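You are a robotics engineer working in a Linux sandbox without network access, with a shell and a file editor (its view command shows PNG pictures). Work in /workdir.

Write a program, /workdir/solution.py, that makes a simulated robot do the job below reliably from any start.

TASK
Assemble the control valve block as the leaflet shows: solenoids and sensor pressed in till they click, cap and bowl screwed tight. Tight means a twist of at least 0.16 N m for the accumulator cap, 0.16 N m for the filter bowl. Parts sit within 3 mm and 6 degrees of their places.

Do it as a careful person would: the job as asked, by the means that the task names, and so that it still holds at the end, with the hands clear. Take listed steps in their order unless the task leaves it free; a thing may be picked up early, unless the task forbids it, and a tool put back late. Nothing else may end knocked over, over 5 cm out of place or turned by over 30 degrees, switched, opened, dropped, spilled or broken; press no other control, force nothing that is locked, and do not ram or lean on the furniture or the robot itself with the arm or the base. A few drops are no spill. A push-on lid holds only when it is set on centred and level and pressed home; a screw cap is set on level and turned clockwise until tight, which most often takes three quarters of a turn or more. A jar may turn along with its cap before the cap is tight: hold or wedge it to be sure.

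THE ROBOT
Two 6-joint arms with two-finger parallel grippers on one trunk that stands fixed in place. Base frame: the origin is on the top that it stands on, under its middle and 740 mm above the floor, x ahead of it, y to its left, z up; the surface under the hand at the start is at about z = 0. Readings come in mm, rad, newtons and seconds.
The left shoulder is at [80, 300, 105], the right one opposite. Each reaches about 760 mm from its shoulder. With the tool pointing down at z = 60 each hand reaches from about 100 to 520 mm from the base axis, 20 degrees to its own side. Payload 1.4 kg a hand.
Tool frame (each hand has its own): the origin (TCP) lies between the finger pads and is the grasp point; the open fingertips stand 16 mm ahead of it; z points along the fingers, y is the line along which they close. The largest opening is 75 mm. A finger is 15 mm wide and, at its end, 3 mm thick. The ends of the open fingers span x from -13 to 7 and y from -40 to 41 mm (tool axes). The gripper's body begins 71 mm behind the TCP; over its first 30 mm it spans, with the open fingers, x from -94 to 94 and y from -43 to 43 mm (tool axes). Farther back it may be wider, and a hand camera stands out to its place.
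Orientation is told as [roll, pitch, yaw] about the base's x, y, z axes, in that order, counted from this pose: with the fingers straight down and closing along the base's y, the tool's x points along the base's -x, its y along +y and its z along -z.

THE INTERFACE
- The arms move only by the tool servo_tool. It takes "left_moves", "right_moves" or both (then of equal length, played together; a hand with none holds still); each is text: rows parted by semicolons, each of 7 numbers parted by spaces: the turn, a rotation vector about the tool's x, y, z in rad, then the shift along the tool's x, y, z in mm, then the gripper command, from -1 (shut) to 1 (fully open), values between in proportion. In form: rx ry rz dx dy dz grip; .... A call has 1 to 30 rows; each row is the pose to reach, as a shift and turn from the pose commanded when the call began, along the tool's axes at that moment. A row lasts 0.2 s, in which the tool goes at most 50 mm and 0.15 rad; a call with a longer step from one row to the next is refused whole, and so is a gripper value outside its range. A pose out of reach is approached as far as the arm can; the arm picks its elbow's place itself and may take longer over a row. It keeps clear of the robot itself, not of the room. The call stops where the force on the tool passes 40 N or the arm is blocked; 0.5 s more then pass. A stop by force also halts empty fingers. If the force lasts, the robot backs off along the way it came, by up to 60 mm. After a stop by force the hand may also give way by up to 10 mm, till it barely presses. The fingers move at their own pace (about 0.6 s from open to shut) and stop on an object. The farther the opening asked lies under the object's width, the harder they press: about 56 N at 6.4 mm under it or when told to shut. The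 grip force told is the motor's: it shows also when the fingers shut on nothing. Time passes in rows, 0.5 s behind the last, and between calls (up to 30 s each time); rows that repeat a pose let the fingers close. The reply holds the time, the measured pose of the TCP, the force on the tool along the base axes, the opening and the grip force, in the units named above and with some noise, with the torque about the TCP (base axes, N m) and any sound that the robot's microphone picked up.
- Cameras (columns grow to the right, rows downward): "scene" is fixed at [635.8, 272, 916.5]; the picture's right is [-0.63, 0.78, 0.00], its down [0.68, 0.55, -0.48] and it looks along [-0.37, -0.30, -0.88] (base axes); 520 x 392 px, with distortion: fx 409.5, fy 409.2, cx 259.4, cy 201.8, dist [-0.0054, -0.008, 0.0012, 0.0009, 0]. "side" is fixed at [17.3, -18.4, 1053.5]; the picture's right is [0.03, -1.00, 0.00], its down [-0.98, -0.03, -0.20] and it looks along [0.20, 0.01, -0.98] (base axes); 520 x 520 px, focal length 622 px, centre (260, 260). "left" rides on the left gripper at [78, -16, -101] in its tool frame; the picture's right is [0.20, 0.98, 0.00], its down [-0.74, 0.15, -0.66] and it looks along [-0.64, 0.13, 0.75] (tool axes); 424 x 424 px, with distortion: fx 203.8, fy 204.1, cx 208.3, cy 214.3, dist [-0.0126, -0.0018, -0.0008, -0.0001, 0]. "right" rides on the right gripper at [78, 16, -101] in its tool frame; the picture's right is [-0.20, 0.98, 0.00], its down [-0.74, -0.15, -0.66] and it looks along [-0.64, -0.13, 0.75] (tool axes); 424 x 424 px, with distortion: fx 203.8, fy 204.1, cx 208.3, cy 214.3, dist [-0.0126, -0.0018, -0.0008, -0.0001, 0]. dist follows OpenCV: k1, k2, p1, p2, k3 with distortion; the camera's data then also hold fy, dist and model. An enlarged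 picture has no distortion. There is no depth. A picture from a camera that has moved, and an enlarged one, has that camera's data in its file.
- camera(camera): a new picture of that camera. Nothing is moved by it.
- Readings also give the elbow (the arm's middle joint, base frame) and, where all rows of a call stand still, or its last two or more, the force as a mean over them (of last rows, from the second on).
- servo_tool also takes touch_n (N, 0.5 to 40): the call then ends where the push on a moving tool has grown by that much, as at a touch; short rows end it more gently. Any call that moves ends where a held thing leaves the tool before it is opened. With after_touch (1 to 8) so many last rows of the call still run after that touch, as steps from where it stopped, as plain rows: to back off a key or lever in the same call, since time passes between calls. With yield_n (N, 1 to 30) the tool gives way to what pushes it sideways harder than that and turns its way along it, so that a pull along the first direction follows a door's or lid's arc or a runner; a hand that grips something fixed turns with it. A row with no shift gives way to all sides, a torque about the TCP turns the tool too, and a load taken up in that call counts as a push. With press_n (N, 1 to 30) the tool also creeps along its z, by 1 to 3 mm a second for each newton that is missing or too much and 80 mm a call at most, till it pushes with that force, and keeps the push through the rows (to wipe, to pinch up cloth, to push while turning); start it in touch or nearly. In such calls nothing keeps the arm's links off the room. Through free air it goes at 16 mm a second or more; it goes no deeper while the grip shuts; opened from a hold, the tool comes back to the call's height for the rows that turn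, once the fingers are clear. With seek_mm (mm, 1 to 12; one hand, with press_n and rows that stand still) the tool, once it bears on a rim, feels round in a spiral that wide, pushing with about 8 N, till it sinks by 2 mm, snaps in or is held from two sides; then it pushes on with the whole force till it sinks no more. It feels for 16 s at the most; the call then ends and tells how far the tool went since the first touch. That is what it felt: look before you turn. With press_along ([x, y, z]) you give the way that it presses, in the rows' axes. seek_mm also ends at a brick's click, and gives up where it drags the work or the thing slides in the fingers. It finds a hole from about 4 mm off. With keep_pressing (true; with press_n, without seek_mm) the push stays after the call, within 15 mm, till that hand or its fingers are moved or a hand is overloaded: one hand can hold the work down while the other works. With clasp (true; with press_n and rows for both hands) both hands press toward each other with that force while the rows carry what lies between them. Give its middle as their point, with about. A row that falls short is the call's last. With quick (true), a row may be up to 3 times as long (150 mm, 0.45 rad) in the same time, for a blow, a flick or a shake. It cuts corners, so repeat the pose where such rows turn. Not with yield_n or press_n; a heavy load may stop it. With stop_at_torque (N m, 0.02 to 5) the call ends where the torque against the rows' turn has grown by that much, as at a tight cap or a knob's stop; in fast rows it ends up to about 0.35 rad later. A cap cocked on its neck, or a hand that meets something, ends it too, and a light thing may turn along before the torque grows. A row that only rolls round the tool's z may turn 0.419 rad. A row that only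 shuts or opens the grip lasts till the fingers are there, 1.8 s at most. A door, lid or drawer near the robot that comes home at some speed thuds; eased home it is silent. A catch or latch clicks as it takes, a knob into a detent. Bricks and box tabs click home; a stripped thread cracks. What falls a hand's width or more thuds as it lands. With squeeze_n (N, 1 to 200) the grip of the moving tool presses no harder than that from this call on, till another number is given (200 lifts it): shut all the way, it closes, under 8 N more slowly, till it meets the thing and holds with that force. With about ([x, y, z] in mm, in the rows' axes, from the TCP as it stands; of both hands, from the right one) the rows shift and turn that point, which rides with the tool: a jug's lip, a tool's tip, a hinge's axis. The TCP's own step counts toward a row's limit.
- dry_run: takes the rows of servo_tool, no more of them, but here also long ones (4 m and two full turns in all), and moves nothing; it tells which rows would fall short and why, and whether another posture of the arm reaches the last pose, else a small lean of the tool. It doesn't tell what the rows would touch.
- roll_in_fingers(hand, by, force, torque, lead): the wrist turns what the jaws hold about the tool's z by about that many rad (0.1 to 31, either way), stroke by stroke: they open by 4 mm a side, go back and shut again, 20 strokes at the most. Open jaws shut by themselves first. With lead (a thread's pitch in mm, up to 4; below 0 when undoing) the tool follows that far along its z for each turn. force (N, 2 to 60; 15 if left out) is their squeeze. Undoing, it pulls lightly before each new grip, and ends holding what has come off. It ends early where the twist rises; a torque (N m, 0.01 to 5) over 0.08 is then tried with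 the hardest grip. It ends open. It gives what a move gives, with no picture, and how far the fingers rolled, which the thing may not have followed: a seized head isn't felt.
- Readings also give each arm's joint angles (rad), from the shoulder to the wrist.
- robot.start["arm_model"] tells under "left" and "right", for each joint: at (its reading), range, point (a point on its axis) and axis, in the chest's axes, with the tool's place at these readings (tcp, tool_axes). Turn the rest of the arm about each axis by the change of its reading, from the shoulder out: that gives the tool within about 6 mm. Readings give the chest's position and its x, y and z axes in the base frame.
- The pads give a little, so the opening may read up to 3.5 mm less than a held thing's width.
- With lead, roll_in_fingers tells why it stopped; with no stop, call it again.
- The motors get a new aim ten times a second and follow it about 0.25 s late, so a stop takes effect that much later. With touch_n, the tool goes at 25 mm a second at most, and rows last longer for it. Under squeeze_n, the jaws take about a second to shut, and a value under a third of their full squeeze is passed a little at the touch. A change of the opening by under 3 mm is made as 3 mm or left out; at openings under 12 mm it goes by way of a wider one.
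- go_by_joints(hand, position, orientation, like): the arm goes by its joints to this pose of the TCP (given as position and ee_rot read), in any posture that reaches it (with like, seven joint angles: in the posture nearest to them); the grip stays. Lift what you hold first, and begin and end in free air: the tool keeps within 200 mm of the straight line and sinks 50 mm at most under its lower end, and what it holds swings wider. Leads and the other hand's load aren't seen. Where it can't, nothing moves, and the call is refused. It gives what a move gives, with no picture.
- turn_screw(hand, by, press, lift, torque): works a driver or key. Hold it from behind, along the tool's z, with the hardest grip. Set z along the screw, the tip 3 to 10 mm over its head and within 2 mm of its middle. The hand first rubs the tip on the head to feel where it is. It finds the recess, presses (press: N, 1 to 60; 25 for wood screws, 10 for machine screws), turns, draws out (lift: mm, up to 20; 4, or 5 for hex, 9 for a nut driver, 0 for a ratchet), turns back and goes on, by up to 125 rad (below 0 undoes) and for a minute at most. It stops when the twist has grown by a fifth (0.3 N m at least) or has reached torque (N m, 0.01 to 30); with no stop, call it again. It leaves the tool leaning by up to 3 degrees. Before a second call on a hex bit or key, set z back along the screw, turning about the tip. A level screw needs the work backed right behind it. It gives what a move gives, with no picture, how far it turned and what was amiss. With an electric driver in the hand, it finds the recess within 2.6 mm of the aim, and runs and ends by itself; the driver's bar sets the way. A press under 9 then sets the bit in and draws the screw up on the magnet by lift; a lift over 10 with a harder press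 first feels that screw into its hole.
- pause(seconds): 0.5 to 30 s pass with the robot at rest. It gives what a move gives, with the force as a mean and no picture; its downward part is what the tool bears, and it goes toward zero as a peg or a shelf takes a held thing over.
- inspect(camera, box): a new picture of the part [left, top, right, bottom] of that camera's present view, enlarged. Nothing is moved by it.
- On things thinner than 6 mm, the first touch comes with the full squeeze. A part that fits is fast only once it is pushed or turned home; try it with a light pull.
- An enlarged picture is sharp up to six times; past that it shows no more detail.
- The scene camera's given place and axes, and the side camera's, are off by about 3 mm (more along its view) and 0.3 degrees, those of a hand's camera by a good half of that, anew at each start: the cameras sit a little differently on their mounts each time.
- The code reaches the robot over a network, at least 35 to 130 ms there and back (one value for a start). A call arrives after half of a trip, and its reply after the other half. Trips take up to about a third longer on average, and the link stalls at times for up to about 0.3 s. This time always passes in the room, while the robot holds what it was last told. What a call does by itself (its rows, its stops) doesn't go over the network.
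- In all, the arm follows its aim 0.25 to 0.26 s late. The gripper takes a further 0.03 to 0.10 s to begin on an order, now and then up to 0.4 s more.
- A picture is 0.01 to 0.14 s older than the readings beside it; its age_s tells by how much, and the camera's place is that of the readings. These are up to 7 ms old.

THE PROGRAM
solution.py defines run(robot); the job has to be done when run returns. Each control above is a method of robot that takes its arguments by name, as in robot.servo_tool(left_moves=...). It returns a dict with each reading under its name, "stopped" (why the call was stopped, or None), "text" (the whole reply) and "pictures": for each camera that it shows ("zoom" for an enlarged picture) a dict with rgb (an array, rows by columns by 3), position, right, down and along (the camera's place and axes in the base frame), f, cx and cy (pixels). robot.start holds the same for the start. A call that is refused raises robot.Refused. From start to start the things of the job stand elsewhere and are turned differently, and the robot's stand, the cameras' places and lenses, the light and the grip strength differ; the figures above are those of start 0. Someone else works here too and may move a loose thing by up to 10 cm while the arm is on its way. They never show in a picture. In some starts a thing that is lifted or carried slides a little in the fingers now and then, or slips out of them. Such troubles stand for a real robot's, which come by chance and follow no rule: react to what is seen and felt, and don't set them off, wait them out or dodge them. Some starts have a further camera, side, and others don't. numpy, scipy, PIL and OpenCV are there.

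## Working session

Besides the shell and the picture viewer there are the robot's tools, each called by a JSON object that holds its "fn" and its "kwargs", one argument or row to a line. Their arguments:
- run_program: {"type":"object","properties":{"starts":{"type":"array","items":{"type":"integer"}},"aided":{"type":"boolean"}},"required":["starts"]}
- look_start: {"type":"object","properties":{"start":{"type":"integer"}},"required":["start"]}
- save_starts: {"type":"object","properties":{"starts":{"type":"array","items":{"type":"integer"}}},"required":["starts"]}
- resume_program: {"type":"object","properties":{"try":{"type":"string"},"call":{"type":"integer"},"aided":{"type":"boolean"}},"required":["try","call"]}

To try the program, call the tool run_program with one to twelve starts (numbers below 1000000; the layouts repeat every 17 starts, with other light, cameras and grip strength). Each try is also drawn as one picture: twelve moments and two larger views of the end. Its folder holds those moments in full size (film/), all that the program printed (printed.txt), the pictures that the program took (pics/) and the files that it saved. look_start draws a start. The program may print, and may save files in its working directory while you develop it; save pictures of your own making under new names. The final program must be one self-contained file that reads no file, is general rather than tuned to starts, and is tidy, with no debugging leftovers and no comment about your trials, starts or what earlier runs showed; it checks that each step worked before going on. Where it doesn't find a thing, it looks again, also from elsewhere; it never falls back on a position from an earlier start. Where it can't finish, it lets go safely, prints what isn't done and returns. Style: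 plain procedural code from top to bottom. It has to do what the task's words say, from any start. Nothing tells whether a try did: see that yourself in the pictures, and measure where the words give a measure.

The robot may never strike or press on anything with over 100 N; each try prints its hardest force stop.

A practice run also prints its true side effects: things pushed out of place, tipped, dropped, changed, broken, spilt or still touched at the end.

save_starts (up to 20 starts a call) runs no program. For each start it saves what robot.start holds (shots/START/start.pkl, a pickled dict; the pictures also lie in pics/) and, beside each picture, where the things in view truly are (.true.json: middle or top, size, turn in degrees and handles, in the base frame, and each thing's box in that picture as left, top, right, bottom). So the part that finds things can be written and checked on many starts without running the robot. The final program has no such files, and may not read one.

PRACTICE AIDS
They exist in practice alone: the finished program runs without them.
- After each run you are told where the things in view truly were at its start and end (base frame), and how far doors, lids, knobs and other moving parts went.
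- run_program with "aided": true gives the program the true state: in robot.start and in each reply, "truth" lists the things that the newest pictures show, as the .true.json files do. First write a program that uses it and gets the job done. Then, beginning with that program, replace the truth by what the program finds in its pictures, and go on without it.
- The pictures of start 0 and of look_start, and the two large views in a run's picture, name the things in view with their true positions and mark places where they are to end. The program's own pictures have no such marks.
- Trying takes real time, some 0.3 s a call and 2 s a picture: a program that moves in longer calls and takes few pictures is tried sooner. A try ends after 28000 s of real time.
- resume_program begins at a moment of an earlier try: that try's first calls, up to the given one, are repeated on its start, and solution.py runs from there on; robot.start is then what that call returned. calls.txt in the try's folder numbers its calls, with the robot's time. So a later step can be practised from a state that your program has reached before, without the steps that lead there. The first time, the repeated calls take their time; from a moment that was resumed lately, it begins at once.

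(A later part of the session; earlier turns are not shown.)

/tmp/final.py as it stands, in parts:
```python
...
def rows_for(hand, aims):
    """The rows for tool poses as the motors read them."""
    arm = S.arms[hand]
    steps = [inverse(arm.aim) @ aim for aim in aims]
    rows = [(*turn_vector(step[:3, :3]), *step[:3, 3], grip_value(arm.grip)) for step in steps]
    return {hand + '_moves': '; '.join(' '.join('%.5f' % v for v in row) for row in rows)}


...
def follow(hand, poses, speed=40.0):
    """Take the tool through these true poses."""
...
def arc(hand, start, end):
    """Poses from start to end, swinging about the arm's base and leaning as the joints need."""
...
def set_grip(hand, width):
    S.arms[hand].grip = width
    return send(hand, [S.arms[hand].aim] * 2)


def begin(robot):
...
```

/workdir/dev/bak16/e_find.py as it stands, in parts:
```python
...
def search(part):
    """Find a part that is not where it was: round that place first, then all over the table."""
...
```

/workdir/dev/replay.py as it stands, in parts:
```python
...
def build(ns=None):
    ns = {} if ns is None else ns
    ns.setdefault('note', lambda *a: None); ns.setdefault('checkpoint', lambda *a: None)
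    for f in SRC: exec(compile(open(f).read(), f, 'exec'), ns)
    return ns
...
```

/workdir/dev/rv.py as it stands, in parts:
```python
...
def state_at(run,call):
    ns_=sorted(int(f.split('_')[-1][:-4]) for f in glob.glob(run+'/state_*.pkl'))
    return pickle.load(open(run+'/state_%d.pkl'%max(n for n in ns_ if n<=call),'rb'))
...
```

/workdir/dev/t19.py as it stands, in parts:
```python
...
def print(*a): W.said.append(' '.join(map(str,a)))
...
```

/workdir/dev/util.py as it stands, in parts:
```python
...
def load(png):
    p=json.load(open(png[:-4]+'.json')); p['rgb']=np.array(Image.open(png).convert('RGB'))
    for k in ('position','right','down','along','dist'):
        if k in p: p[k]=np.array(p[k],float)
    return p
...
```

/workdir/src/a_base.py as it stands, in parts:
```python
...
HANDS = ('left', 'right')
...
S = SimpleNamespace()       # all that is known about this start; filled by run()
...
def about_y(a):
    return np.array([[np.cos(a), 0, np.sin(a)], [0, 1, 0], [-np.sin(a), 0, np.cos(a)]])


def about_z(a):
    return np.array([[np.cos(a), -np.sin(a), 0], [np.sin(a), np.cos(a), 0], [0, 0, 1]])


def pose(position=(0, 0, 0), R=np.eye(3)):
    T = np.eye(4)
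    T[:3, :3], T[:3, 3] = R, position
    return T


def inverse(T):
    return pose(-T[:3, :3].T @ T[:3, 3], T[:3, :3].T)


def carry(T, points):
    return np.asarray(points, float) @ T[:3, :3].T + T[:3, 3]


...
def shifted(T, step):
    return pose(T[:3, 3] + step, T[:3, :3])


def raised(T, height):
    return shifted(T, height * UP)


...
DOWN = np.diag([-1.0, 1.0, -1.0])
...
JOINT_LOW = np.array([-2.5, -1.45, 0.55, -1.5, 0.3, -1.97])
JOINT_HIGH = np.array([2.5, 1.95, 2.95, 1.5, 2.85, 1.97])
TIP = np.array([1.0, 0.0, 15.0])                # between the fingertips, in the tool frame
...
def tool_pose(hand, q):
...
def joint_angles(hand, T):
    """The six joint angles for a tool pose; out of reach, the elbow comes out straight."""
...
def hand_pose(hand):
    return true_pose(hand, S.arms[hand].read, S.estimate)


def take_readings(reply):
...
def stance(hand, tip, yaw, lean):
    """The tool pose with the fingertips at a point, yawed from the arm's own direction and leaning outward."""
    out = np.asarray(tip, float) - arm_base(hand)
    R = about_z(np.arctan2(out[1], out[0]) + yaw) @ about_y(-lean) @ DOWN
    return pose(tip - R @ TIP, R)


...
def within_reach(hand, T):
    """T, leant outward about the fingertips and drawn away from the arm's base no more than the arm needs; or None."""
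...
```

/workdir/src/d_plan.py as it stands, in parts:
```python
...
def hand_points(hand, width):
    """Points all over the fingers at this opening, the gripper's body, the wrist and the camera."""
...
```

View /tmp/c.png

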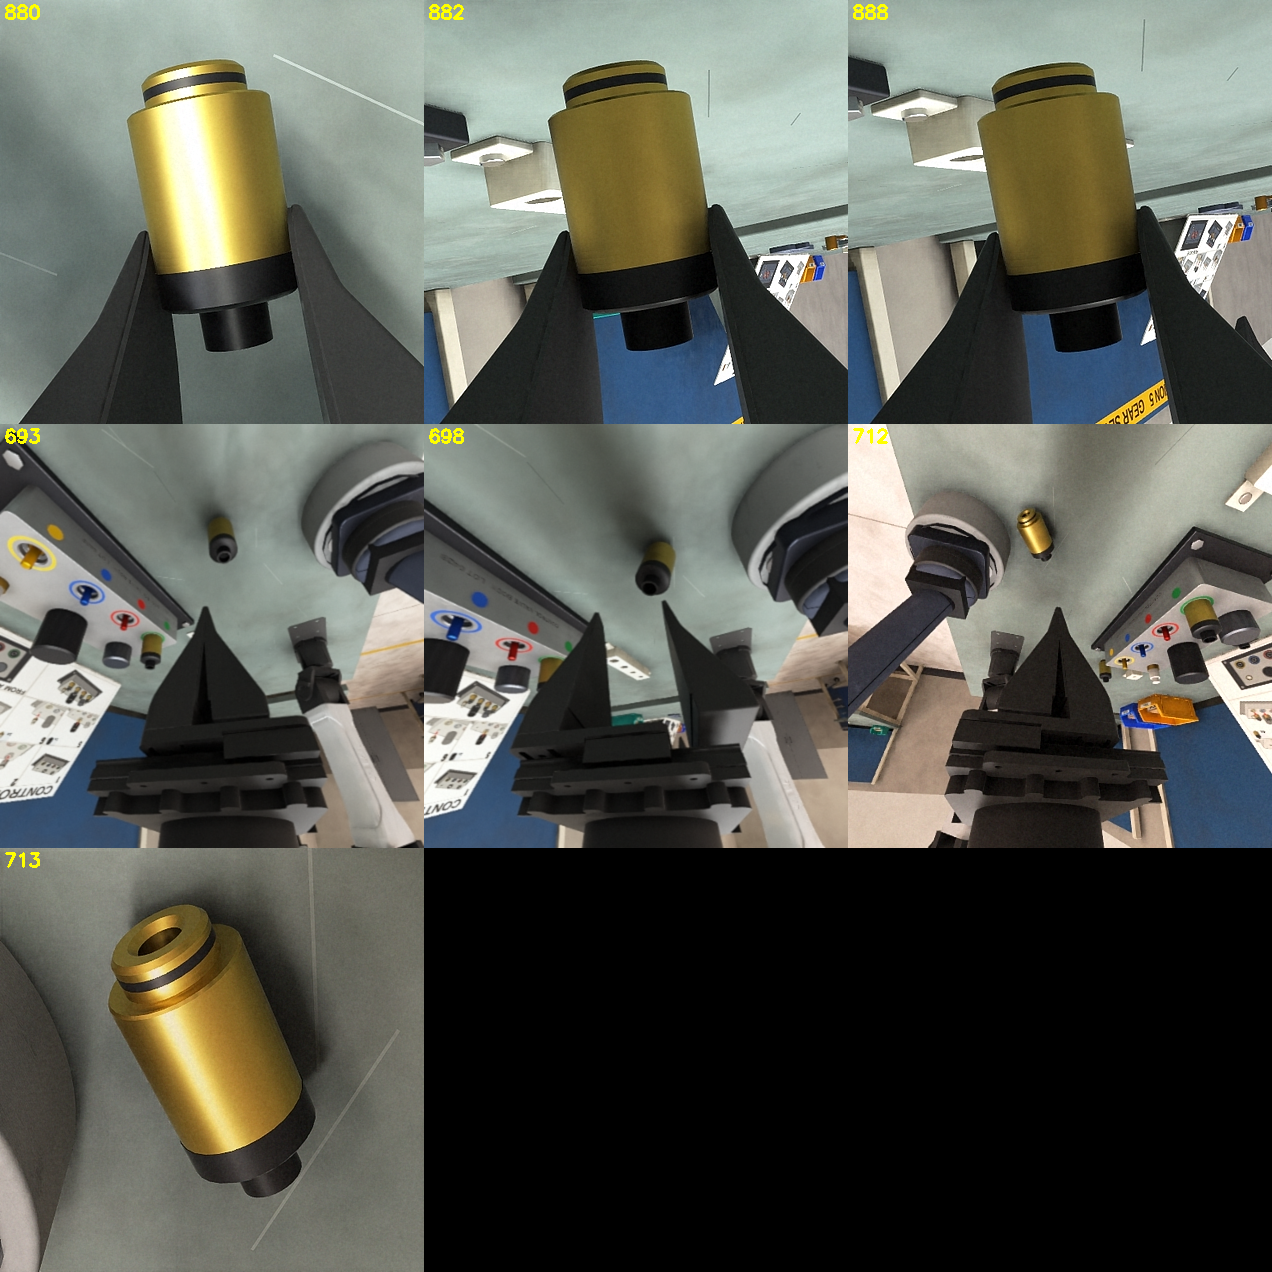

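```bash
cd /workdir/dev; cat > t36.py <<'E'
from rv import *
ns=build(); globals().update(ns)
run='/workdir/runs/029_start74'; hand='right'
vars(S).update(state_at(run,511))
np.set_printoptions(precision=1,suppress=True,linewidth=200)
log=pickle.load(open(run+'/log.pkl','rb'))
for p in S.parts: print(p.kind, None if p.pose is None else p.pose[:3,3])
for n,name,kw,d,dt in log:
    if n in (505,506,507,510,511,523,525,528,529) and 'left_position' in d:
        take_readings(d); T=hand_pose(hand); arm=S.arms[hand]; hp=hand_points(hand,round(arm.width)); P=carry(T,hp)
        print(n,carry(T,TIP),arm.force,arm.torque*10,'solenoid top in tool',carry(inverse(T),(226,-308,53)), carry(inverse(T),(226,-308,43)))
        near=np.hypot(P[:,0]-226,P[:,1]+308)<16
        print(np.c_[hp[near],P[near]][np.argsort(P[near,2])[:3]])
E
python3 t36.py; grep -n "measure solenoid" ../runs/029_start74/notes.txt; cat e13.py; ls ../runs/027_start57 ../runs/028_start57; head -60 ../runs/028_start57/printed.txt
```

```text
bowl [ 291.8 -106.6   57. ]
solenoid [ 217.  -436.8    0. ]
cartridge [ 291.8 -106.5   55.6]
solenoid [ 226.  -307.8    0. ]
solenoid [  73.  -130.8    0. ]
cap [291.5 -23.3  57.2]
green [373.  -28.8   0. ]
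blue [154.   61.2   0. ]
red [211.  226.2   0. ]
solenoid [ 376.  -103.8    0. ]
sensor [ 129.9 -249.3    0.5]
piston [291.4 -23.5  44.1]
yellow [211.  187.2   0. ]
505 [ 130.1 -248.2   56.9] [-0.2 -0.7 -0.1] [ 0.3 -0.3 -0.4] solenoid top in tool [-99.9 -32.7 -24. ] [-103.8  -32.8  -14.8]
[[ -80.   -43.   -52.   216.1 -316.3   86.5]
 [ -94.   -44.   -62.   232.  -321.7   90.2]
 [ -94.   -26.4  -62.   236.6 -304.7   90.4]]
506 [ 129.5 -248.6   51.8] [-0.4 -0.4 -1. ] [0.1 0.3 0.2] solenoid top in tool [-98.7 -31.7 -28.4] [-102.6  -31.7  -19.2]
[[ -80.   -43.   -52.   215.2 -316.8   82. ]
 [ -94.   -44.   -62.   231.1 -322.2   85.8]
 [ -94.   -26.4  -62.   235.8 -305.2   85.8]]
507 [ 128.5 -248.8   29.1] [0.8 0.6 4. ] [-2.2 -4.6  0.3] solenoid top in tool [-90.7 -30.7 -50. ] [-94.6 -30.7 -40.8]
[[ -80.   -43.   -52.   214.  -317.3   59.1]
 [ -94.   -26.4  -62.   234.6 -305.9   62.7]
 [ -94.   -44.   -62.   229.9 -322.8   62.8]]
510 [ 128.5 -249.3   29.3] [0.1 0.7 5.6] [-2.9 -5.6  1.3] solenoid top in tool [-90.5 -30.7 -49.8] [-94.5 -30.6 -40.6]
[[ -80.   -43.   -52.   214.2 -317.5   59.2]
 [ -94.   -26.4  -62.   234.9 -306.    62.8]
 [ -94.   -44.   -62.   230.2 -322.9   62.9]]
511 [ 129.8 -248.7   29.6] [-0.5  1.  10.3] [ -5.1 -11.1   0.8] solenoid top in tool [-89.4 -31.3 -49.6] [-93.4 -31.1 -40.4]
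[[ -80.   -43.   -52.   215.5 -317.2   59.1]
 [ -94.   -26.4  -62.   236.2 -305.7   62.5]
 [ -94.   -44.   -62.   231.4 -322.6   62.7]]
523 [ 130.9 -249.6   47.5] [-0.2  0.2  1. ] [-0.1  0.   0.1] solenoid top in tool [-99.5   2.3 -33.8] [-103.4    2.4  -24.6]
[[ -94.     8.8  -62.   234.7 -305.6   81.1]
 [ -94.    -8.8  -62.   225.2 -320.4   81.2]
 [ -77.     8.8  -62.   221.6 -297.    87.7]]
525 [ 130.6 -249.1   45.6] [-0.2  0.7  0.7] [-0.1  0.2  0.2] solenoid top in tool [-99.6   2.1 -35.1] [-103.4    2.   -25.9]
[[ -94.    -8.8  -62.   224.4 -320.1   79.9]
 [ -94.     8.8  -62.   234.  -305.3   80. ]
 [ -77.    -8.8  -62.   211.2 -311.6   86.5]]
528 [ 127.7 -248.1   24.3] [-0.2 -0.6 -0.7] [0.1 0.4 0. ] solenoid top in tool [-92.7   2.  -57.7] [-96.7   2.  -48.6]
[[ -94.     8.8  -62.   232.1 -303.8   56.3]
 [ -94.    -8.8  -62.   222.7 -318.6   56.5]
 [ -77.     8.8  -62.   219.  -295.4   63.2]]
529 [ 129.  -249.1   24.9] [-1.   0.5 -0.4] [-0.2 -0.2  0.1] solenoid top in tool [-92.5   3.4 -55.2] [-96.4   3.4 -46. ]
[[ -94.     8.8  -62.   232.4 -305.6   58.7]
 [ -94.    -8.8  -62.   222.8 -320.4   58.7]
 [ -77.     8.8  -62.   219.3 -297.1   65.3]]
555:759 measure solenoid moved [ 0.11 -0.24 -0.6 ] at [ 374.61 -105.49   25.9 ] [-0.  0.  1.] share 0.93 256
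558:765 measure solenoid moved [-0.02  1.97  1.11] at [ 374.59 -106.52   27.01] [-0.  0.  1.] share 0.92 256
562:770 measure solenoid moved [ 0.53  0.32 -0.11] at [ 373.62 -106.2    26.9 ] [-0.  0.  1.] share 0.91 259
593:807 measure solenoid moved [ 0.73  0.46 -1.18] at [  75.23 -131.8    25.32] [-0.01 -0.    1.  ] share 0.95 258
596:812 measure solenoid moved [-0.49 -1.44  1.26] at [  74.75 -130.24   26.58] [-0. -0.  1.] share 0.90 241
599:816 measure solenoid moved [-1.07 -0.65  0.28] at [  73.68 -129.39   26.87] [-0. -0.  1.] share 0.90 257
630:852 measure solenoid moved [ 0.61  0.74 -0.61] at [ 226.61 -308.51   25.89] [-0.  0.  1.] share 0.91 243
633:857 measure solenoid moved [-1.51  1.47  1.06] at [ 226.6  -310.05   26.95] [-0.  0.  1.] share 0.92 254
637:862 measure solenoid moved [-1.53  1.57  0.45] at [ 226.57 -309.97   27.4 ] [-0.    0.01  1.  ] share 0.88 238
665:895 measure solenoid moved [ 0.4   0.72 -0.06] at [ 218.9  -437.54   26.44] [-0. -0.  1.] share 0.94 252
669:901 measure solenoid moved [-0.7   0.55  0.51] at [ 218.19 -438.49   26.94] [-0.  0.  1.] share 0.94 253
673:906 measure solenoid moved [-1.17  2.3   0.77] at [ 218.52 -439.18   27.71] [-0.  0.  1.] share 0.87 249

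def run(robot):
    """which yaw and lean the guard allows near the base"""
    begin(robot)
    print([(j['range']) for j in robot.start['arm_model']['left']['joints']] if 'joints' in robot.start['arm_model']['left'] else robot.start['arm_model']['left'])
    for hand in HANDS:
        follow(hand, arc(hand, hand_pose(hand), within_reach(hand, raised(hand_pose(hand), 60))))
    follow('left', arc('left', hand_pose('left'), stance('left', (250, 480, 150), 0, 0.3)))
    def ask(hand, tip, yaw, lean):
        arm = S.arms[hand]
        T = stance(hand, np.array(tip, float), yaw, lean)
        Ts = [raised(T, h) for h in (30, 20, 10, 0)]
        m = min(reach_margin(hand, t) for t in Ts)
        if m < -0.07: return '.'
        top = within_reach(hand, raised(T, 70))
        if top is None: return '?'
        q0, q1 = joint_angles(hand, arm.aim), motor_angles(hand, top)
        way = [tool_pose(hand, q0 + s * (q1 - q0)) for s in np.linspace(0.1, 1, 10)]
        t = S.robot.dry_run(**rows_for(hand, way + aims_for(hand, Ts)))['text']
        short = re.search(r'fall short: row ([\d, ]*\d)', t)
        rows = [] if short is None else [int(v) for v in short[1].split(',')]
        if not rows: return '#' if m > 0.02 else '+'
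        if max(rows) <= 10: return 'w'
        why = re.search(r'\(row \d+: ([^;]*);', t)[1]
        WHY.add(why)
        return 'b' if 'body' in why else 'j' if 'joint' in why else 'o'
    WHY = set()
    for hand, tip, w in (('left', (130, 250, 23), 32), ('right', (130, 250, 23), 32), ('left', (100, 188, 21), 38), ('right', (100, 188, 21), 38)):
        if hand == 'left' and tip[0] == 100: follow('right', arc('right', hand_pose('right'), stance('right', (250, -480, 150), 0, 0.3)))
        set_grip(hand, w); set_grip(hand, w)
        print(hand, tip)
        for lean in np.arange(-0.8, 1.0, 0.15):
            print('%5.2f' % lean, ''.join(ask(hand, tip, yaw, lean) for yaw in np.arange(-2.4, 2.41, 0.2)))
    print(WHY)
../runs/027_start57:
calls.txt
film
film.png
my_scene.png
my_side.png
pics
printed.txt
solution.py

../runs/028_start57:
calls.txt
film
film.png
log.pkl
notes.txt
pics
printed.txt
solution.py
state_0.pkl
sensor 130 -250 86 5 right [ 0.02 -0.16  2.48  1.18  1.4   0.42] 4 34s
piston 100 188 119 2 right [ 1.44  0.49  1.65  0.41  1.37 -0.29] 2 8s
yellow 114 -345 70 1 FAILED 3s
piston 127 -321 70 1 right [-0.51  0.24  2.33  1.27  1.51  0.07] 4 3s
cap 129 -286 70 1 right [-0.01  0.28  2.34  1.22  1.51  0.07] 4 3s
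cartridge 114 -255 70 0 FAILED 1s
cap 125 -355 85 4 right [-0.51  0.32  2.28  1.24  1.64 -0.08] 4 6s
yellow 141 -325 85 2 right [-0.59 -0.35  2.45  1.22  1.51  0.3 ] 2 3s
yellow 143 -283 85 2 right [-0.09 -0.35  2.45  1.22  1.51  0.3 ] 2 2s
green 125 -245 85 5 right [ 0.1  -0.19  2.44  1.25  1.4   0.41] 4 9s
piston 136 -364 100 10 right [-0.97 -0.25  2.46  1.12  1.51  0.33] 2 11s
piston 156 -330 100 1 right [-0.7  -0.3   2.5   1.12  1.47  0.49] 2 1s
bowl 158 -280 100 2 right [-0.2  -0.05  2.39  1.18  1.44  0.33] 4 4s
sensor 136 -236 100 1 right [ 0.47 -0.51  2.55  1.1   1.57  0.52] 2 2s
red 152 -377 120 1 right [-0.69 -0.68  2.54  1.1   1.74  0.74] 2 2s
sensor 175 -335 120 1 right [-0.29 -0.68  2.6   1.03  1.74  0.74] 2 3s
cartridge 178 -276 120 1 right [ 0.   -0.62  2.58  1.17  1.2  -1.55] 2 1s
cap 152 -223 120 1 right [ 0.71 -0.67  2.65  0.98  1.74  0.74] 2 2s
red 56 -420 120 60 FAILED 65s
blue 103 -412 120 58 right [-0.98  0.03  2.24  1.26  1.66 -0.22] 4 56s
piston 103 -188 120 39 right [ 0.9  -0.19  2.42  1.1   1.48  0.45] 2 56s
cap 56 -180 120 80 FAILED 157s
sensor 56 -435 135 80 FAILED 82s
bowl 109 -426 135 31 right [-1.2   0.14  2.19  1.21  1.57  0.  ] 4 26s
yellow 109 -174 135 1 right [ 1.05 -0.67  2.54  1.08  1.25 -1.02] 2 1s
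green 56 -165 135 80 FAILED 106s
```

```bash
cd /workdir; awk '$1>=805 && $1<=850' runs/029_start55/notes.txt | cut -c1-200; grep -l . runs/*/notes.txt | while read f; do grep -H "TROUBLE\|stray\|search" $f | cut -c1-130; done | grep -v "029_start6[13]\|029_start52" | head -120
```

```text
805    lower [  0.6    0.3  -22.11] lag 4.1 [-0.1 -0.4  3.3]
806    lower [  0.6    0.3  -22.21] lag 6.0 [-0.6 -0.4  4.1]
806 level -2.2 
807    push 4 [0.11 1.71 5.83] [-1.6 -3.1  3.6] 27.3
808    push 8 [0.11 1.21 5.93] [-1.5 -1.4  6.5] 27.3
809    push 12 [0.41 1.11 5.63] [-2.3 -3.5 10.7] 27.3
810    push 16 [0.21 0.61 5.23] [-4.3 -4.7 11.3] 27.3
811    push 20 [-0.39  1.01  4.93] [-3.9 -5.9 14. ] 27.3
812    push 24 [-0.49  0.91  4.63] [-4.5 -7.  15.1] 27.3
813    push 28 [-0.59  0.81  4.13] [-5.6 -7.1 16.7] 27.3
814    push 32 [-1.39  1.11  3.73] [-7.1 -9.  20.6] 27.3
815    push 36 [-0.59  0.11  0.83] [-6.7 -9.2 22. ] 27.3
816    push 40 [-0.89  0.71  0.13] [-7.6 -9.5 21.8] 27.3
817    push 44 [0.81 3.21 0.03] [-7.  -9.2 22.2] 27.5
818    push 48 [ 2.41  5.21 -4.97] [-7.8 -9.5 23.6] 27.5
819    push 52 [ 2.51  5.01 -5.27] [ -8.7 -10.6  25.9] 27.3
820    push 56 [ 2.31  5.21 -5.47] [ -9.5 -13.2  28.5] 27.3
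821    push 60 [ 2.61  5.21 -5.77] [ -9.9 -14.2  31.6] 27.3
822    !! stopped in row 2 (right hand): the force on the tool passed its limit at 43 N (the readings are from after the stop); the commanded pose is now the measured one False [] 27.3 [-1.8 -2.5  2.6
822    push 64 [2.21 4.81 1.43] [-1.8 -2.5  2.6] 27.3
828 seat solenoid [0.34 0.4  0.98] [0.1  0.06] share 0.88 136
831    settle [-0.37 -0.17  5.57  0.41 -0.37 -0.1 ]
832    settle [-0.51 -1.38  2.07 -0.06 -0.14  0.17]
833    settle [ 0.56 -0.18  1.33  0.11 -0.2   0.01]
833    lower [-0.56  0.18 -1.33] lag 0.0 [-0.1 -0.6  0.3]
834    lower [-0.45 -0.15 -4.81] lag 0.5 [ 0.1 -0.3 -0.3]
835    lower [-0.35 -0.17 -5.63] lag 1.9 [1.6 1.  2.2]
836    lower [-0.46 -0.08 -5.74] lag 3.8 [0.9 0.8 3.8]
837    lower [-0.28 -0.5  -5.87] lag 5.6 [1.2 0.6 4.3]
838    lower [-0.19 -0.71 -6.09] lag 7.4 [1.  1.3 6.6]
839    push 4 [-0.57 -0.7   7.14] [1.5 1.2 9.5] 0.0
840    push 8 [-0.17 -1.2   7.04] [0.7 1.6 9.6] 0.0
841    push 12 [-0.77 -1.6   6.54] [-0.4  1.3 10.1] 0.0
842    push 16 [-1.57 -2.    6.24] [-0.1  1.4 11.6] 0.0
843    !! None False ['heard: snap'] 0.0 [-0.4 -0.9 14.2]
843    push 20 [-0.97 -1.    5.54] [-0.4 -0.9 14.2] 0.0
847 seat solenoid [ 0.59  0.57 -0.37] [-0.    0.07] share 0.97 233
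849 shift solenoid merit 0.55 [0. 0. 0.]
850 measure solenoid moved [-0.67 -0.42 -0.01] at [ 480.33 -275.7    26.49] [-0.  0.  1.] share 0.93 249
runs/016_start0/notes.txt:693 TROUBLE the solenoid is not where it was
runs/016_start0/notes.txt:768 search solenoid 135 4 merit 0.52 [ 463.   -185.27   26.5 ] [0. 0. 1.]
runs/016_start5/notes.txt:411 TROUBLE the sensor is not where it was
runs/016_start5/notes.txt:421 search sensor 135 4 merit 0.30 [265.   -24.56  78.  ] [0. 0. 1.]
runs/016_start5/notes.txt:424 TROUBLE the sensor is not where it was
runs/016_start5/notes.txt:436 search sensor 135 5 merit 0.18 [262.   -36.74  78.  ] [0. 0. 1.]
runs/016_start5/notes.txt:440 TROUBLE the sensor is not where it was
runs/016_start5/notes.txt:452 search sensor 135 5 merit 0.15 [274.   65.4  66.5] [-0.98  0.2   0.  ]
runs/016_start5/notes.txt:469 search sensor 240 8 merit 0.18 [253.  -30.5  78. ] [0. 0. 1.]
runs/016_start5/notes.txt:472 TROUBLE the sensor is not where it was
runs/016_start5/notes.txt:484 search sensor 135 5 merit 0.19 [259.   80.5  78. ] [0. 0. 1.]
runs/016_start5/notes.txt:488 TROUBLE the sensor is not where it was
runs/016_start5/notes.txt:500 search sensor 135 5 merit 0.24 [391.     5.56  22.  ] [0. 0. 1.]
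runs/016_start5/notes.txt:507 TROUBLE the sensor is not where it was
runs/016_start8/notes.txt:272 TROUBLE the bowl is not where it was
runs/016_start8/notes.txt:281 search bowl 135 4 merit 0.61 [583.   296.97  26.  ] [0. 0. 1.]
runs/016_start8/notes.txt:445 TROUBLE the sensor is not where it was
runs/016_start8/notes.txt:452 search sensor 135 3 merit 0.14 [268.  194.8  22. ] [0. 0. 1.]
runs/016_start8/notes.txt:469 search sensor 240 8 merit 0.17 [265.   152.88  22.  ] [0. 0. 1.]
runs/016_start8/notes.txt:469 TROUBLE the sensor cannot be reached
runs/016_start8/notes.txt:470 TROUBLE the sensor cannot be reached
runs/016_start8/notes.txt:471 TROUBLE the sensor cannot be reached
runs/016_start8/notes.txt:472 TROUBLE the sensor cannot be reached
runs/016_start8/notes.txt:473 TROUBLE the sensor cannot be reached
runs/017_start8/notes.txt:13 search sensor [256.   309.62   0.  ] 135 4
runs/017_start8/notes.txt:43 search sensor [256.   309.62   0.  ] 240 8
runs/017_start8/notes.txt:95 search sensor [256.   309.62   0.  ] 2000 19
runs/017_start8/notes.txt:107 TROUBLE the fingers missed the sensor
runs/017_start8/notes.txt:125 search sensor [389.44 -64.81  31.68] 135 6
runs/017_start8/notes.txt:129 TROUBLE the sensor cannot be reached
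runs/017_start8/notes.txt:134 TROUBLE the sensor cannot be reached
runs/018_start8/notes.txt:13 search sensor [390. -40.  20.] 135 6
runs/018_start8/notes.txt:17 TROUBLE the sensor cannot be reached
runs/019_start21/notes.txt:826 TROUBLE the solenoid is not where it was
runs/019_start21/notes.txt:839 search solenoid [447.72 -91.54  25.79] 135 5
runs/019_start23/notes.txt:64 TROUBLE the piston is not where it was
runs/019_start23/notes.txt:76 search piston [ 384.05 -188.28   16.63] 135 5
runs/019_start23/notes.txt:475 TROUBLE there is no clear way for the right hand
runs/019_start23/notes.txt:482 TROUBLE there is no clear way for the right hand
runs/019_start23/notes.txt:489 TROUBLE there is no clear way for the right hand
runs/019_start23/notes.txt:496 TROUBLE there is no clear way for the right hand
runs/019_start23/notes.txt:503 TROUBLE there is no clear way for the right hand
runs/019_start23/notes.txt:510 TROUBLE there is no clear way for the right hand
runs/020_start25/notes.txt:277 TROUBLE the bowl is not where it was
runs/020_start25/notes.txt:287 search bowl [535.87 328.07  27.98] 135 4
runs/020_start27/notes.txt:478 TROUBLE the green is not where it was
runs/020_start27/notes.txt:489 search green [235.86 123.11  27.14] 135 4
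runs/020_start29/notes.txt:71 TROUBLE the left hand is held up
runs/020_start29/notes.txt:85 TROUBLE the left hand is held up
runs/020_start29/notes.txt:99 TROUBLE the left hand is held up
runs/020_start29/notes.txt:113 TROUBLE the left hand is held up
runs/020_start29/notes.txt:127 TROUBLE the left hand is held up
runs/020_start29/notes.txt:141 TROUBLE the left hand is held up
runs/020_start30/notes.txt:55    stray? solenoid [ 355.   -177.07    0.  ] 0.26
runs/020_start40/notes.txt:461 TROUBLE the right hand is held up
runs/020_start40/notes.txt:473 TROUBLE the right hand is held up
runs/020_start40/notes.txt:485 TROUBLE the right hand is held up
runs/023_start37/notes.txt:686 TROUBLE the solenoid slipped out of the fingers
runs/023_start37/notes.txt:701 search solenoid [253.8   -3.05 105.09] 135 6
runs/023_start37/notes.txt:821 TROUBLE the solenoid slipped out of the fingers
runs/023_start37/notes.txt:834 search solenoid [307.32 -65.48  60.37] 135 5
runs/023_start46/notes.txt:70 TROUBLE the left hand is held up
runs/023_start46/notes.txt:290 TROUBLE the left hand is held up
runs/023_start48/notes.txt:103 TROUBLE the cap is not where it was
runs/023_start48/notes.txt:116 search cap [429.13  74.93  16.02] 135 5
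runs/023_start57/notes.txt:458 TROUBLE the sensor cannot be reached
runs/023_start57/notes.txt:464 TROUBLE the sensor cannot be reached
runs/023_start57/notes.txt:469 TROUBLE the sensor cannot be reached
runs/023_start57/notes.txt:474 TROUBLE the sensor cannot be reached
runs/023_start57/notes.txt:479 TROUBLE the sensor cannot be reached
runs/023_start57/notes.txt:486 TROUBLE the sensor cannot be reached
runs/026_start57/notes.txt:21 TROUBLE the right hand is held up
runs/029_start53/notes.txt:580    stray? yellow [259.   341.47   0.  ] 0.27
runs/029_start55/notes.txt:104 TROUBLE the cap slipped out of the fingers 
runs/029_start55/notes.txt:115 search cap [181.93  22.07  47.47] 135 4
runs/029_start55/notes.txt:762 TROUBLE the solenoid slipped out of the fingers 
runs/029_start55/notes.txt:772 search solenoid [ 220.31 -174.22   61.85] 135 4
runs/029_start64/notes.txt:61 TROUBLE the piston is not where it was 
runs/029_start64/notes.txt:74 search piston [ 423.44 -110.3    16.77] 135 5
runs/029_start74/notes.txt:493 TROUBLE the right hand is held up 
runs/029_start74/notes.txt:511 TROUBLE the right hand is held up 
```

```bash
cd /workdir; cat dev/t19.py; cat dev/fake.py
```

```text
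"""kinematic dry run of the whole job: t19.py first last move_chance drop_chance seed"""
from replay import *
import copy, builtins
ns=build(globals())
np.set_printoptions(precision=2,suppress=True,linewidth=200)
BASE=pickle.load(open('../runs/019_start18/state_%d.pkl'%sorted(int(f.split('_')[-1][:-4]) for f in glob.glob('../runs/019_start18/state_*.pkl'))[1],'rb'))
def layout(s):
    seen={}
    for f in glob.glob('../shots/%d/pics/*.true.json'%s):
        for t in json.load(open(f))['things']: seen[(t['name'],tuple(t.get('centre',t.get('top',[]))))]=t
    return list(seen.values())
W=SimpleNamespace()
class Rob:
    class Refused(Exception): pass
def setup(s):
    vars(S).clear(); vars(S).update(copy.deepcopy(BASE)); S.robot=Rob; S.parts=[]; S.shunned=[]; S.clicked=False
    rel=S.holders-np.r_[S.estimate[:2],0]
    for t in layout(s):
        if t['name'] in KIND:
            k=KIND[t['name']]; c=np.array(t['centre'],float); T=pose(c-HEIGHT[k]/2*UP)
            if t['tilt']: T=turned_about(T,c,np.array([0,-.23,0]))
            S.parts.append(SimpleNamespace(kind=k,pose=T,last=c,fitted=False,true=T))
        if t['name']=='leaflet':
            yaw=np.radians(t['yaw']+90); S.leaflet=pose(np.r_[t['centre'][:2],0]-about_z(yaw)@[96.5,0,0],about_z(yaw))
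    y=[p for p in S.parts if p.kind=='yellow'][0].pose[:2,3]
    S.estimate[:3]=y[0]+49,y[1]-285,0; S.holders=rel+np.r_[S.estimate[:2],0]
    for h,a in S.arms.items():
        a.read=a.aim=tool_pose(h,motor_angles(h,stance(h,(250,480*SIDE[h],150),0,.3))); a.torque=np.zeros(3); a.force=np.zeros(3); a.grip=a.width=0.
    W.rows=0; W.strokes=0; W.said=[]; W.dropping=None
def free_place(part,centre,reach,lying):
    for _ in range(300):
        d=rng.uniform(-1,1,2)
        if np.hypot(*d)>1: continue
        c=np.r_[centre[:2]+d*reach,0]
        T=at_rest(part.kind,pose(c,about_z(rng.uniform(0,7))@about_y(np.pi/2))) if lying else pose(c)
        if gap(part_hull(part.kind,T)+UP,posts(skip=part))>2 and c[0]>20: return T
    return None
def send(hand,aims,pushing=False):
    arm=S.arms[hand]; W.rows+=len(aims); prev=arm.aim
    for a in aims:
        d=difference(a,prev); prev=a
        if np.linalg.norm(d[:3])>50 or np.linalg.norm(d[3:])>.15: W.said.append('LONG ROW')
        q=joint_angles(hand,a)
        if min((q-JOINT_LOW).min(),(JOINT_HIGH-q).min())<-.045: W.said.append('LIMIT %s %s'%(hand,q))
    arm.read=arm.aim=aims[-1]
    if arm.held is not None:
        arm.held.true=hand_pose(hand)@arm.hold
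        if W.dropping and arm.held.true[2,3]>45:
            part,arm.held=arm.held,None; W.dropping=None; part.last=carry(hand_pose(hand),TIP); arm.width=0
            part.true=free_place(part,part.last,130,True); W.said.append('drop %s %s'%(part.kind,middle_of(part.kind,part.true)[:2]))
            raise Trouble('slip')
    else:
        tip=carry(hand_pose(hand),TIP); arm.width=arm.grip
        if arm.grip==0:
            for p in S.parts:
                l=carry(inverse(p.true),tip)
                if np.hypot(*l[:2])<9 and 0<l[2]<HEIGHT[p.kind]-1: arm.width=WIDTH[p.kind]
    return dict(stopped=None,text='')
def robot_allows(*a): return True
def snap(*a): return None
def sight_block(*a): return None
def check_hold(*a): pass
def regard(*a): return block_pose()
def push_down(*a): S.clicked=True
def examine(hand,part,reach):
    for p in S.parts:
        if p.kind==part.kind and np.linalg.norm(middle_of(p.kind,p.true)-middle_of(p.kind,part.pose))<reach+3: return None,p.true
    return None,None
def notice_moves(hand,view,target):
    for p in S.parts:
        if not p.fitted and p.true[2,2]>.9 and np.abs(p.true[:2,3]-target.last[:2]).max()<100 and (p is not target or p.pose is None): place_at(p,p.true)
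def take_looks(looks):
    for l in looks: go_to(*l)
    return looks
def likely_poses(views,kind,xs,ys,tried):
    for p in S.parts:
        m=middle_of(kind,p.true)
        if p.kind==kind and p.pose is None and xs[0]<m[0]<xs[-1] and ys[0]<m[1]<ys[-1]: yield p.true
def seated_level(hand,seat):
    if np.linalg.norm(seat.part.true[:2,3]-seated(seat,0)[:2,3])>3 or seat.part.true[2,3]<10: return None
    seat.part.pose=seat.part.true=seated(seat,seat.home); seat.part.fitted=True; return seat.home
_stroke=stroke
def stroke(*a):
    _stroke(*a); W.strokes+=1; return 1.0*(W.strokes%2==0)
_let_go=let_go
def let_go(hand,T,*a):
    S.arms[hand].held.true=T; part=S.arms[hand].held; _let_go(hand,T,*a); part.true=T
def print(*a): W.said.append(' '.join(map(str,a)))
def note(*a):
    if a[0]=='=====' and a[-1]: W.said.append('shift %s %d'%(a[1],a[-1][0]))
if __name__=='__main__':
  a,b,pm,pd,seed=int(sys.argv[1]),int(sys.argv[2]),float(sys.argv[3]),float(sys.argv[4]),int(sys.argv[5])
  for s in range(a,b):
    rng=np.random.default_rng(seed*100+s); setup(s); t0=time.time(); left=0
    for kind,place in STEPS:
        seat=seat_of(kind,place)
        part=min([p for p in S.parts if p.kind==kind and not p.fitted],key=lambda p:np.linalg.norm(p.last-seated(seat,0)[:3,3]))
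        if rng.random()<pm:
            T=free_place(part,part.true[:3,3],100,False); part.true=part.true if T is None else T
        W.dropping=rng.random()<pd; n=len(W.said); where=middle_of(kind,part.true)[:2]
        if not attempt(fit_part,seat,tries=3):
            W.said.append('FAILED %s at %s'%(kind,middle_of(kind,seat.part.true))); left+=1
            pickle.dump((dict(vars(S),robot=None),seat),open('/tmp/fail_%d_%d_%s.pkl'%(seed,s,kind),'wb'))
            for arm in S.arms.values(): arm.held=None
            seat.part.pose=seat.part.true=seated(seat,seat.home); seat.part.fitted=True
    said=[x for i,x in enumerate(W.said) if x not in W.said[max(0,i-1):i] and x!='Trouble: slip']
    builtins.print(s,'left',left,'rows',W.rows,'%.0fs'%(time.time()-t0),' | '.join(said)[:900],flush=True)
"""Kinematic stand-in for the robot: checks that a program runs and keeps the row limits."""
import pickle,sys,json,numpy as np
sys.path.insert(0,'/workdir')
import solution as m
from scipy.spatial.transform import Rotation as Rot
class R:
    class Refused(Exception): pass
    def __init__(s,i):
        s.start=pickle.load(open(f'/workdir/shots/{i}/start.pkl','rb')); s.r=dict(s.start); s.start['truth']=json.load(open(f'/workdir/shots/{i}/pics/000_side.true.json'))['things']; s.rows=0; s.calls=0
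    def servo_tool(s,**kw):
        for h in ('left','right'):
            if h+'_moves' in kw:
                rows=np.array([[float(x) for x in r.split()] for r in kw[h+'_moves'].split(';')]); assert len(rows)<=30
                T=m.pose(s.r[h+'_position'],Rot.from_euler('xyz',s.r[h+'_ee_rot']).as_matrix()@m.DOWN); P=T
                for r in rows:
                    N=T@m.pose(r[3:6],m.turn(r[:3])); d=m.difference(N,P); P=N
                    assert np.linalg.norm(d[:3])<=50 and np.linalg.norm(d[3:])<=.15,d
                s.r[h+'_position']=P[:3,3]; s.r[h+'_ee_rot']=Rot.from_matrix(P[:3,:3]@m.DOWN).as_euler('xyz'); s.rows+=len(rows); s.calls+=1
        return s.r
    def camera(s,camera): return s.start
r=R(int(sys.argv[1])); m._run(r); print(r.rows,r.calls)
```

```bash
cd /workdir; cp -r src dev/bak29; cat dev/mk.sh; cat > dev/e14.py <<'E'

def run(robot):
    """how near the guard lets the fingertips come to the pole and the base"""
    begin(robot)
    for hand in HANDS:
        follow(hand, arc(hand, hand_pose(hand), within_reach(hand, raised(hand_pose(hand), 60))))
    follow('left', arc('left', hand_pose('left'), stance('left', (250, 480, 150), 0, 0.3)))
    hand = 'right'
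    arm = S.arms[hand]
    def ask(tip, heading, lean, side, way, length):
        """tool z leans toward heading by lean; side: spin about the tool's z"""
        R = about_z(heading) @ about_y(-lean) @ DOWN @ about_z(side)
        T = pose(np.array(tip, float) - R @ TIP, R)
        Ts = [shifted(T, np.array(way) * d) for d in np.linspace(0, length, 16)]
        def margin(t):
            q = joint_angles(hand, t); return min((q - JOINT_LOW).min(), (JOINT_HIGH - q).min())
        if margin(T) < -0.05: return 'no reach'
        q0, q1 = joint_angles(hand, arm.aim), joint_angles(hand, T)
        top = joint_angles(hand, raised(T, 40))
        rows = [tool_pose(hand, q0 + s * (top - q0)) for s in np.linspace(0.1, 1, 10)] + Ts
        t = S.robot.dry_run(**rows_for(hand, rows))['text']
        short = re.search(r'fall short: row ([\d, ]*\d)', t)
        if short is None: return 'all free'
        rows = [int(v) for v in short[1].split(',')]
        why = re.search(r'\(row \d+: ([^;]*); short by ([\d.]+)', t)
        k = rows[0] - 11
        if k < 1: return 'early %s %s' % (rows[0], why[1])
        at = shifted(Ts[k], -np.array(way) * float(why[2]))
        P = carry(at, hand_points(hand, round(arm.width)))
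        return 'tip %s %s margin %.2f' % (carry(at, TIP).round(0), why[1], margin(at))
    for w in (0, 40):
        set_grip(hand, w); set_grip(hand, w)
        print('width', w)
        for z in (5, 25, 45, 65, 90, 130):
            for lean, side in ((0.7, 0), (0.3, 0)):
                print(' pole', z, lean, ask((0, -160, z), np.pi / 2, lean, side, (0, 1, 0), 135) if 0 else '',
                      ask((110, -110, z), 3 * np.pi / 4, lean, side, (-0.707, 0.707, 0), 135), '|',
                      ask((160, 0, z), np.pi, lean, np.pi / 2, (-1, 0, 0), 135))
        for z in (5, 25, 45, 65):
            print(' base front', z, ask((170, -300, z), np.pi, 0.4, np.pi, (-1, 0, 0), 90), '|', ask((170, -240, z), np.pi, 0.4, np.pi, (-1, 0, 0), 120),
                  '|', ask((170, -210, z), np.pi, 0.4, np.pi, (-1, 0, 0), 120))
            print(' base end', z, ask((70, -460, z), np.pi / 2, 0.3, np.pi, (0, 1, 0), 120), '|', ask((90, -460, z), np.pi / 2, 0.3, np.pi, (0, 1, 0), 120),
                  '|', ask((110, -460, z), np.pi / 2, 0.3, np.pi, (0, 1, 0), 120))
E
sh dev/mk.sh dev/e14.py; grep -h -B1 "snap" runs/029*/notes.txt runs/023*/notes.txt | grep "!!" | awk '{print $(NF)}' | tr -d ']' | sort -n | awk '{a[NR]=$1} END {print NR, a[1], a[int(NR/2)], a[int(NR*.9)], a[NR-3],a[NR-2],a[NR-1], a[NR]}'
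```

```text
#!/bin/bash
cd /workdir; cat src/[a-y]_*.py "$@" dev/shim.py > solution.py; python3 -m py_compile solution.py
87  15.3 18.4 19.1 20.5 20.5 20.9
```

{"fn": "run_program", "kwargs": {
  "starts": [0]
}}

```text
start 0: the program ran to its end; ended at 14 s after 95 calls; force stops 0; side effects: none; picture: runs/030_start0/film.png
truly, at the start (base frame, mm): green valve spool middle [445.0, -72.0, 28.0], turned -124.0 degrees; red valve spool middle [260.0, 275.0, 32.0], turned -90.0 degrees; blue valve spool middle [406.0, 82.0, 28.0], turned 60.0 degrees; yellow valve spool middle [260.0, 235.0, 32.0], turned -90.0 degrees; accumulator piston middle [483.0, 157.0, 17.0], turned 163.0 degrees; filter cartridge middle [176.0, 47.0, 23.0], turned -176.0 degrees; shift solenoid middle [175.0, -48.0, 27.0], turned 51.0 degrees; shift solenoid middle [431.0, -131.0, 27.0], turned -118.0 degrees; shift solenoid middle [339.0, -286.0, 27.0], turned -105.0 degrees; shift solenoid middle [433.0, -258.0, 27.0], turned 65.0 degrees; accumulator cap middle [478.0, 267.0, 14.0], turned -172.0 degrees; filter bowl middle [369.0, 154.0, 26.0], turned -75.0 degrees; pressure sensor middle [108.0, -24.0, 22.0], turned -28.0 degrees; leaflet middle [595.0, -125.0, 133.0], turned -87.0 degrees; small seal box middle [635.0, -470.0, 24.0], turned -92.0 degrees; small seal bin middle [653.0, -470.0, 38.0], turned -91.0 degrees
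truly, at the end (base frame, mm): green valve spool middle [445.0, -72.0, 28.0], turned -124.0 degrees; red valve spool middle [260.0, 275.0, 32.0], turned -90.0 degrees; blue valve spool middle [406.0, 82.0, 28.0], turned 60.0 degrees; yellow valve spool middle [260.0, 235.0, 32.0], turned -90.0 degrees; accumulator piston middle [483.0, 157.0, 17.0], turned 163.0 degrees; filter cartridge middle [176.0, 47.0, 23.0], turned -176.0 degrees; shift solenoid middle [175.0, -48.0, 27.0], turned 51.0 degrees; shift solenoid middle [431.0, -131.0, 27.0], turned -118.0 degrees; shift solenoid middle [339.0, -286.0, 27.0], turned -105.0 degrees; shift solenoid middle [433.0, -258.0, 27.0], turned 65.0 degrees; accumulator cap middle [478.0, 267.0, 14.0], turned -172.0 degrees; filter bowl middle [369.0, 154.0, 26.0], turned -75.0 degrees; pressure sensor middle [108.0, -24.0, 22.0], turned -28.0 degrees; leaflet middle [595.0, -125.0, 133.0], turned -87.0 degrees; small seal box middle [635.0, -470.0, 24.0], turned -92.0 degrees; small seal bin middle [653.0, -470.0, 38.0], turned -91.0 degrees
 0.63 | tip [58.  0. 45.] the arm would meet the robot's body margin 0.37
 pole 65 0.7  tip [ 24. -24.  65.] the arm would meet the robot's body margin 0.59 | no reach
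 pole 65 0.3  tip [ 51. -51.  65.] the arm would meet the robot's body margin 0.55 | tip [57.  0. 65.] the arm would meet the robot's body margin 0.30
 pole 90 0.7  tip [ 20. -20.  90.] the arm would meet the robot's body margin 0.69 | no reach
 pole 90 0.3  tip [ 49. -49.  90.] the arm would meet the robot's body margin 0.45 | early 7 joint 4 at its end (1 is at the shoulder)
 pole 130 0.7  all free | no reach
 pole 130 0.3  tip [ 42. -42. 130.] the arm would meet the robot's body margin 0.30 | no reach
 base front 5 early 11 the arm would meet the robot's body | tip [  98. -240.    5.] the arm would meet the robot's body margin 0.39 | tip [  99. -210.    5.] the arm would meet the robot's body margin 0.43
 base end 5 tip [  70. -417.    5.] the arm would meet the robot's body margin 0.43 | tip [  90. -408.    5.] the arm would meet the robot's body margin 0.43 | tip [ 110. -402.    5.] the arm would meet the robot's body margin 0.43
 base front 25 tip [ 163. -300.   25.] the arm would meet the robot's body margin 0.29 | tip [ 107. -240.   25.] the arm would meet the robot's body margin 0.30 | tip [ 110. -210.   25.] the arm would meet the robot's body margin 0.33
 base end 25 tip [  70. -414.   25.] the arm would meet the robot's body margin 0.33 | tip [  90. -414.   25.] the arm would meet the robot's body margin 0.34 | tip [ 110. -405.   25.] the arm would meet the robot's body margin 0.34
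 base front 45 tip [ 153. -300.   45.] the arm would meet the robot's body margin 0.20 | tip [ 111. -240.   45.] the arm would meet the robot's body margin 0.20 | tip [ 112. -210.   45.] the arm would meet the robot's body margin 0.23
 base end 45 tip [  70. -416.   45.] the arm would meet the robot's body margin 0.25 | tip [  90. -416.   45.] the arm would meet the robot's body margin 0.25 | tip [ 110. -406.   45.] the arm would meet the robot's body margin 0.25
 base front 65 early 10 joint 4 at its end (1 is at the shoulder) | tip [ 115. -240.   65.] the arm would meet the robot's body margin 0.11 | tip [  85. -210.   65.] the arm would meet the robot's body margin 0.13
 base end 65 tip [  70. -382.   65.] the arm would meet the robot's body margin 0.13 | tip [  90. -364.   65.] the arm would meet the robot's body margin 0.12 | tip [ 110. -361.   65.] the arm would meet the robot's body margin 0.13
```

```bash
cd /workdir; cat runs/030_start0/printed.txt | sed "s/the arm would meet the robot's body/BODY/g"
```

```text
width 0
 pole 5 0.7  tip [ 43. -43.   5.] BODY margin 0.38 | tip [44.  0.  5.] BODY margin 0.42
 pole 5 0.3  tip [ 72. -72.   5.] BODY margin 0.56 | tip [55.  0.  5.] BODY margin 0.52
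 pole 25 0.7  tip [ 43. -43.  25.] BODY margin 0.43 | early 6 joint 4 at its end (1 is at the shoulder)
 pole 25 0.3  tip [ 60. -60.  25.] BODY margin 0.65 | tip [56.  0. 25.] BODY margin 0.45
 pole 45 0.7  tip [ 41. -41.  45.] BODY margin 0.50 | early 4 joint 4 at its end (1 is at the shoulder)
 pole 45 0.3  tip [ 57. -57.  45.] BODY margin 0.63 | tip [57.  0. 45.] BODY margin 0.37
 pole 65 0.7  tip [ 29. -29.  65.] BODY margin 0.59 | no reach
 pole 65 0.3  tip [ 54. -54.  65.] BODY margin 0.55 | tip [36.  0. 65.] BODY margin 0.32
 pole 90 0.7  tip [ 27. -27.  90.] BODY margin 0.68 | no reach
 pole 90 0.3  tip [ 49. -49.  90.] BODY margin 0.45 | early 7 joint 4 at its end (1 is at the shoulder)
 pole 130 0.7  all free | no reach
 pole 130 0.3  tip [ 41. -41. 130.] BODY margin 0.31 | no reach
 base front 5 early 11 BODY | tip [  99. -240.    5.] BODY margin 0.39 | tip [  98. -210.    5.] BODY margin 0.43
 base end 5 tip [  70. -417.    5.] BODY margin 0.43 | tip [  90. -401.    5.] BODY margin 0.43 | tip [ 110. -385.    5.] BODY margin 0.43
 base front 25 tip [ 163. -300.   25.] BODY margin 0.29 | tip [ 108. -240.   25.] BODY margin 0.30 | tip [ 105. -210.   25.] BODY margin 0.33
 base end 25 tip [  70. -414.   25.] BODY margin 0.33 | tip [  90. -404.   25.] BODY margin 0.33 | tip [ 110. -377.   25.] BODY margin 0.33
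 base front 45 tip [ 153. -300.   45.] BODY margin 0.20 | tip [ 112. -240.   45.] BODY margin 0.20 | tip [ 109. -210.   45.] BODY margin 0.23
 base end 45 tip [  70. -416.   45.] BODY margin 0.25 | tip [  90. -405.   45.] BODY margin 0.24 | tip [ 110. -349.   45.] BODY margin 0.20
 base front 65 early 10 joint 4 at its end (1 is at the shoulder) | tip [  96. -240.   65.] BODY margin 0.10 | all free
 base end 65 tip [  70. -382.   65.] BODY margin 0.13 | tip [  90. -360.   65.] BODY margin 0.11 | tip [ 110. -348.   65.] BODY margin 0.11
width 40
 pole 5 0.7  tip [ 41. -41.   5.] BODY margin 0.38 | tip [69.  0.  5.] BODY margin 0.35
 pole 5 0.3  tip [ 60. -60.   5.] BODY margin 0.59 | tip [76.  0.  5.] BODY margin 0.50
 pole 25 0.7  tip [ 41. -41.  25.] BODY margin 0.44 | early 6 joint 4 at its end (1 is at the shoulder)
 pole 25 0.3  tip [ 57. -57.  25.] BODY margin 0.66 | tip [79.  0. 25.] BODY margin 0.42
 pole 45 0.7  tip [ 39. -39.  45.] BODY margin 0.50 | early 4 joint 4 at its end (1 is at the shoulder)
 pole 45 0.3  tip [ 54. -54.  45.] BODY margin 0.63 | tip [58.  0. 45.] BODY margin 0.37
 pole 65 0.7  tip [ 24. -24.  65.] BODY margin 0.59 | no reach
 pole 65 0.3  tip [ 51. -51.  65.] BODY margin 0.55 | tip [57.  0. 65.] BODY margin 0.30
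 pole 90 0.7  tip [ 20. -20.  90.] BODY margin 0.69 | no reach
 pole 90 0.3  tip [ 49. -49.  90.] BODY margin 0.45 | early 7 joint 4 at its end (1 is at the shoulder)
 pole 130 0.7  all free | no reach
 pole 130 0.3  tip [ 42. -42. 130.] BODY margin 0.30 | no reach
 base front 5 early 11 BODY | tip [  98. -240.    5.] BODY margin 0.39 | tip [  99. -210.    5.] BODY margin 0.43
 base end 5 tip [  70. -417.    5.] BODY margin 0.43 | tip [  90. -408.    5.] BODY margin 0.43 | tip [ 110. -402.    5.] BODY margin 0.43
 base front 25 tip [ 163. -300.   25.] BODY margin 0.29 | tip [ 107. -240.   25.] BODY margin 0.30 | tip [ 110. -210.   25.] BODY margin 0.33
 base end 25 tip [  70. -414.   25.] BODY margin 0.33 | tip [  90. -414.   25.] BODY margin 0.34 | tip [ 110. -405.   25.] BODY margin 0.34
 base front 45 tip [ 153. -300.   45.] BODY margin 0.20 | tip [ 111. -240.   45.] BODY margin 0.20 | tip [ 112. -210.   45.] BODY margin 0.23
 base end 45 tip [  70. -416.   45.] BODY margin 0.25 | tip [  90. -416.   45.] BODY margin 0.25 | tip [ 110. -406.   45.] BODY margin 0.25
 base front 65 early 10 joint 4 at its end (1 is at the shoulder) | tip [ 115. -240.   65.] BODY margin 0.11 | tip [  85. -210.   65.] BODY margin 0.13
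 base end 65 tip [  70. -382.   65.] BODY margin 0.13 | tip [  90. -364.   65.] BODY margin 0.12 | tip [ 110. -361.   65.] BODY margin 0.13
```

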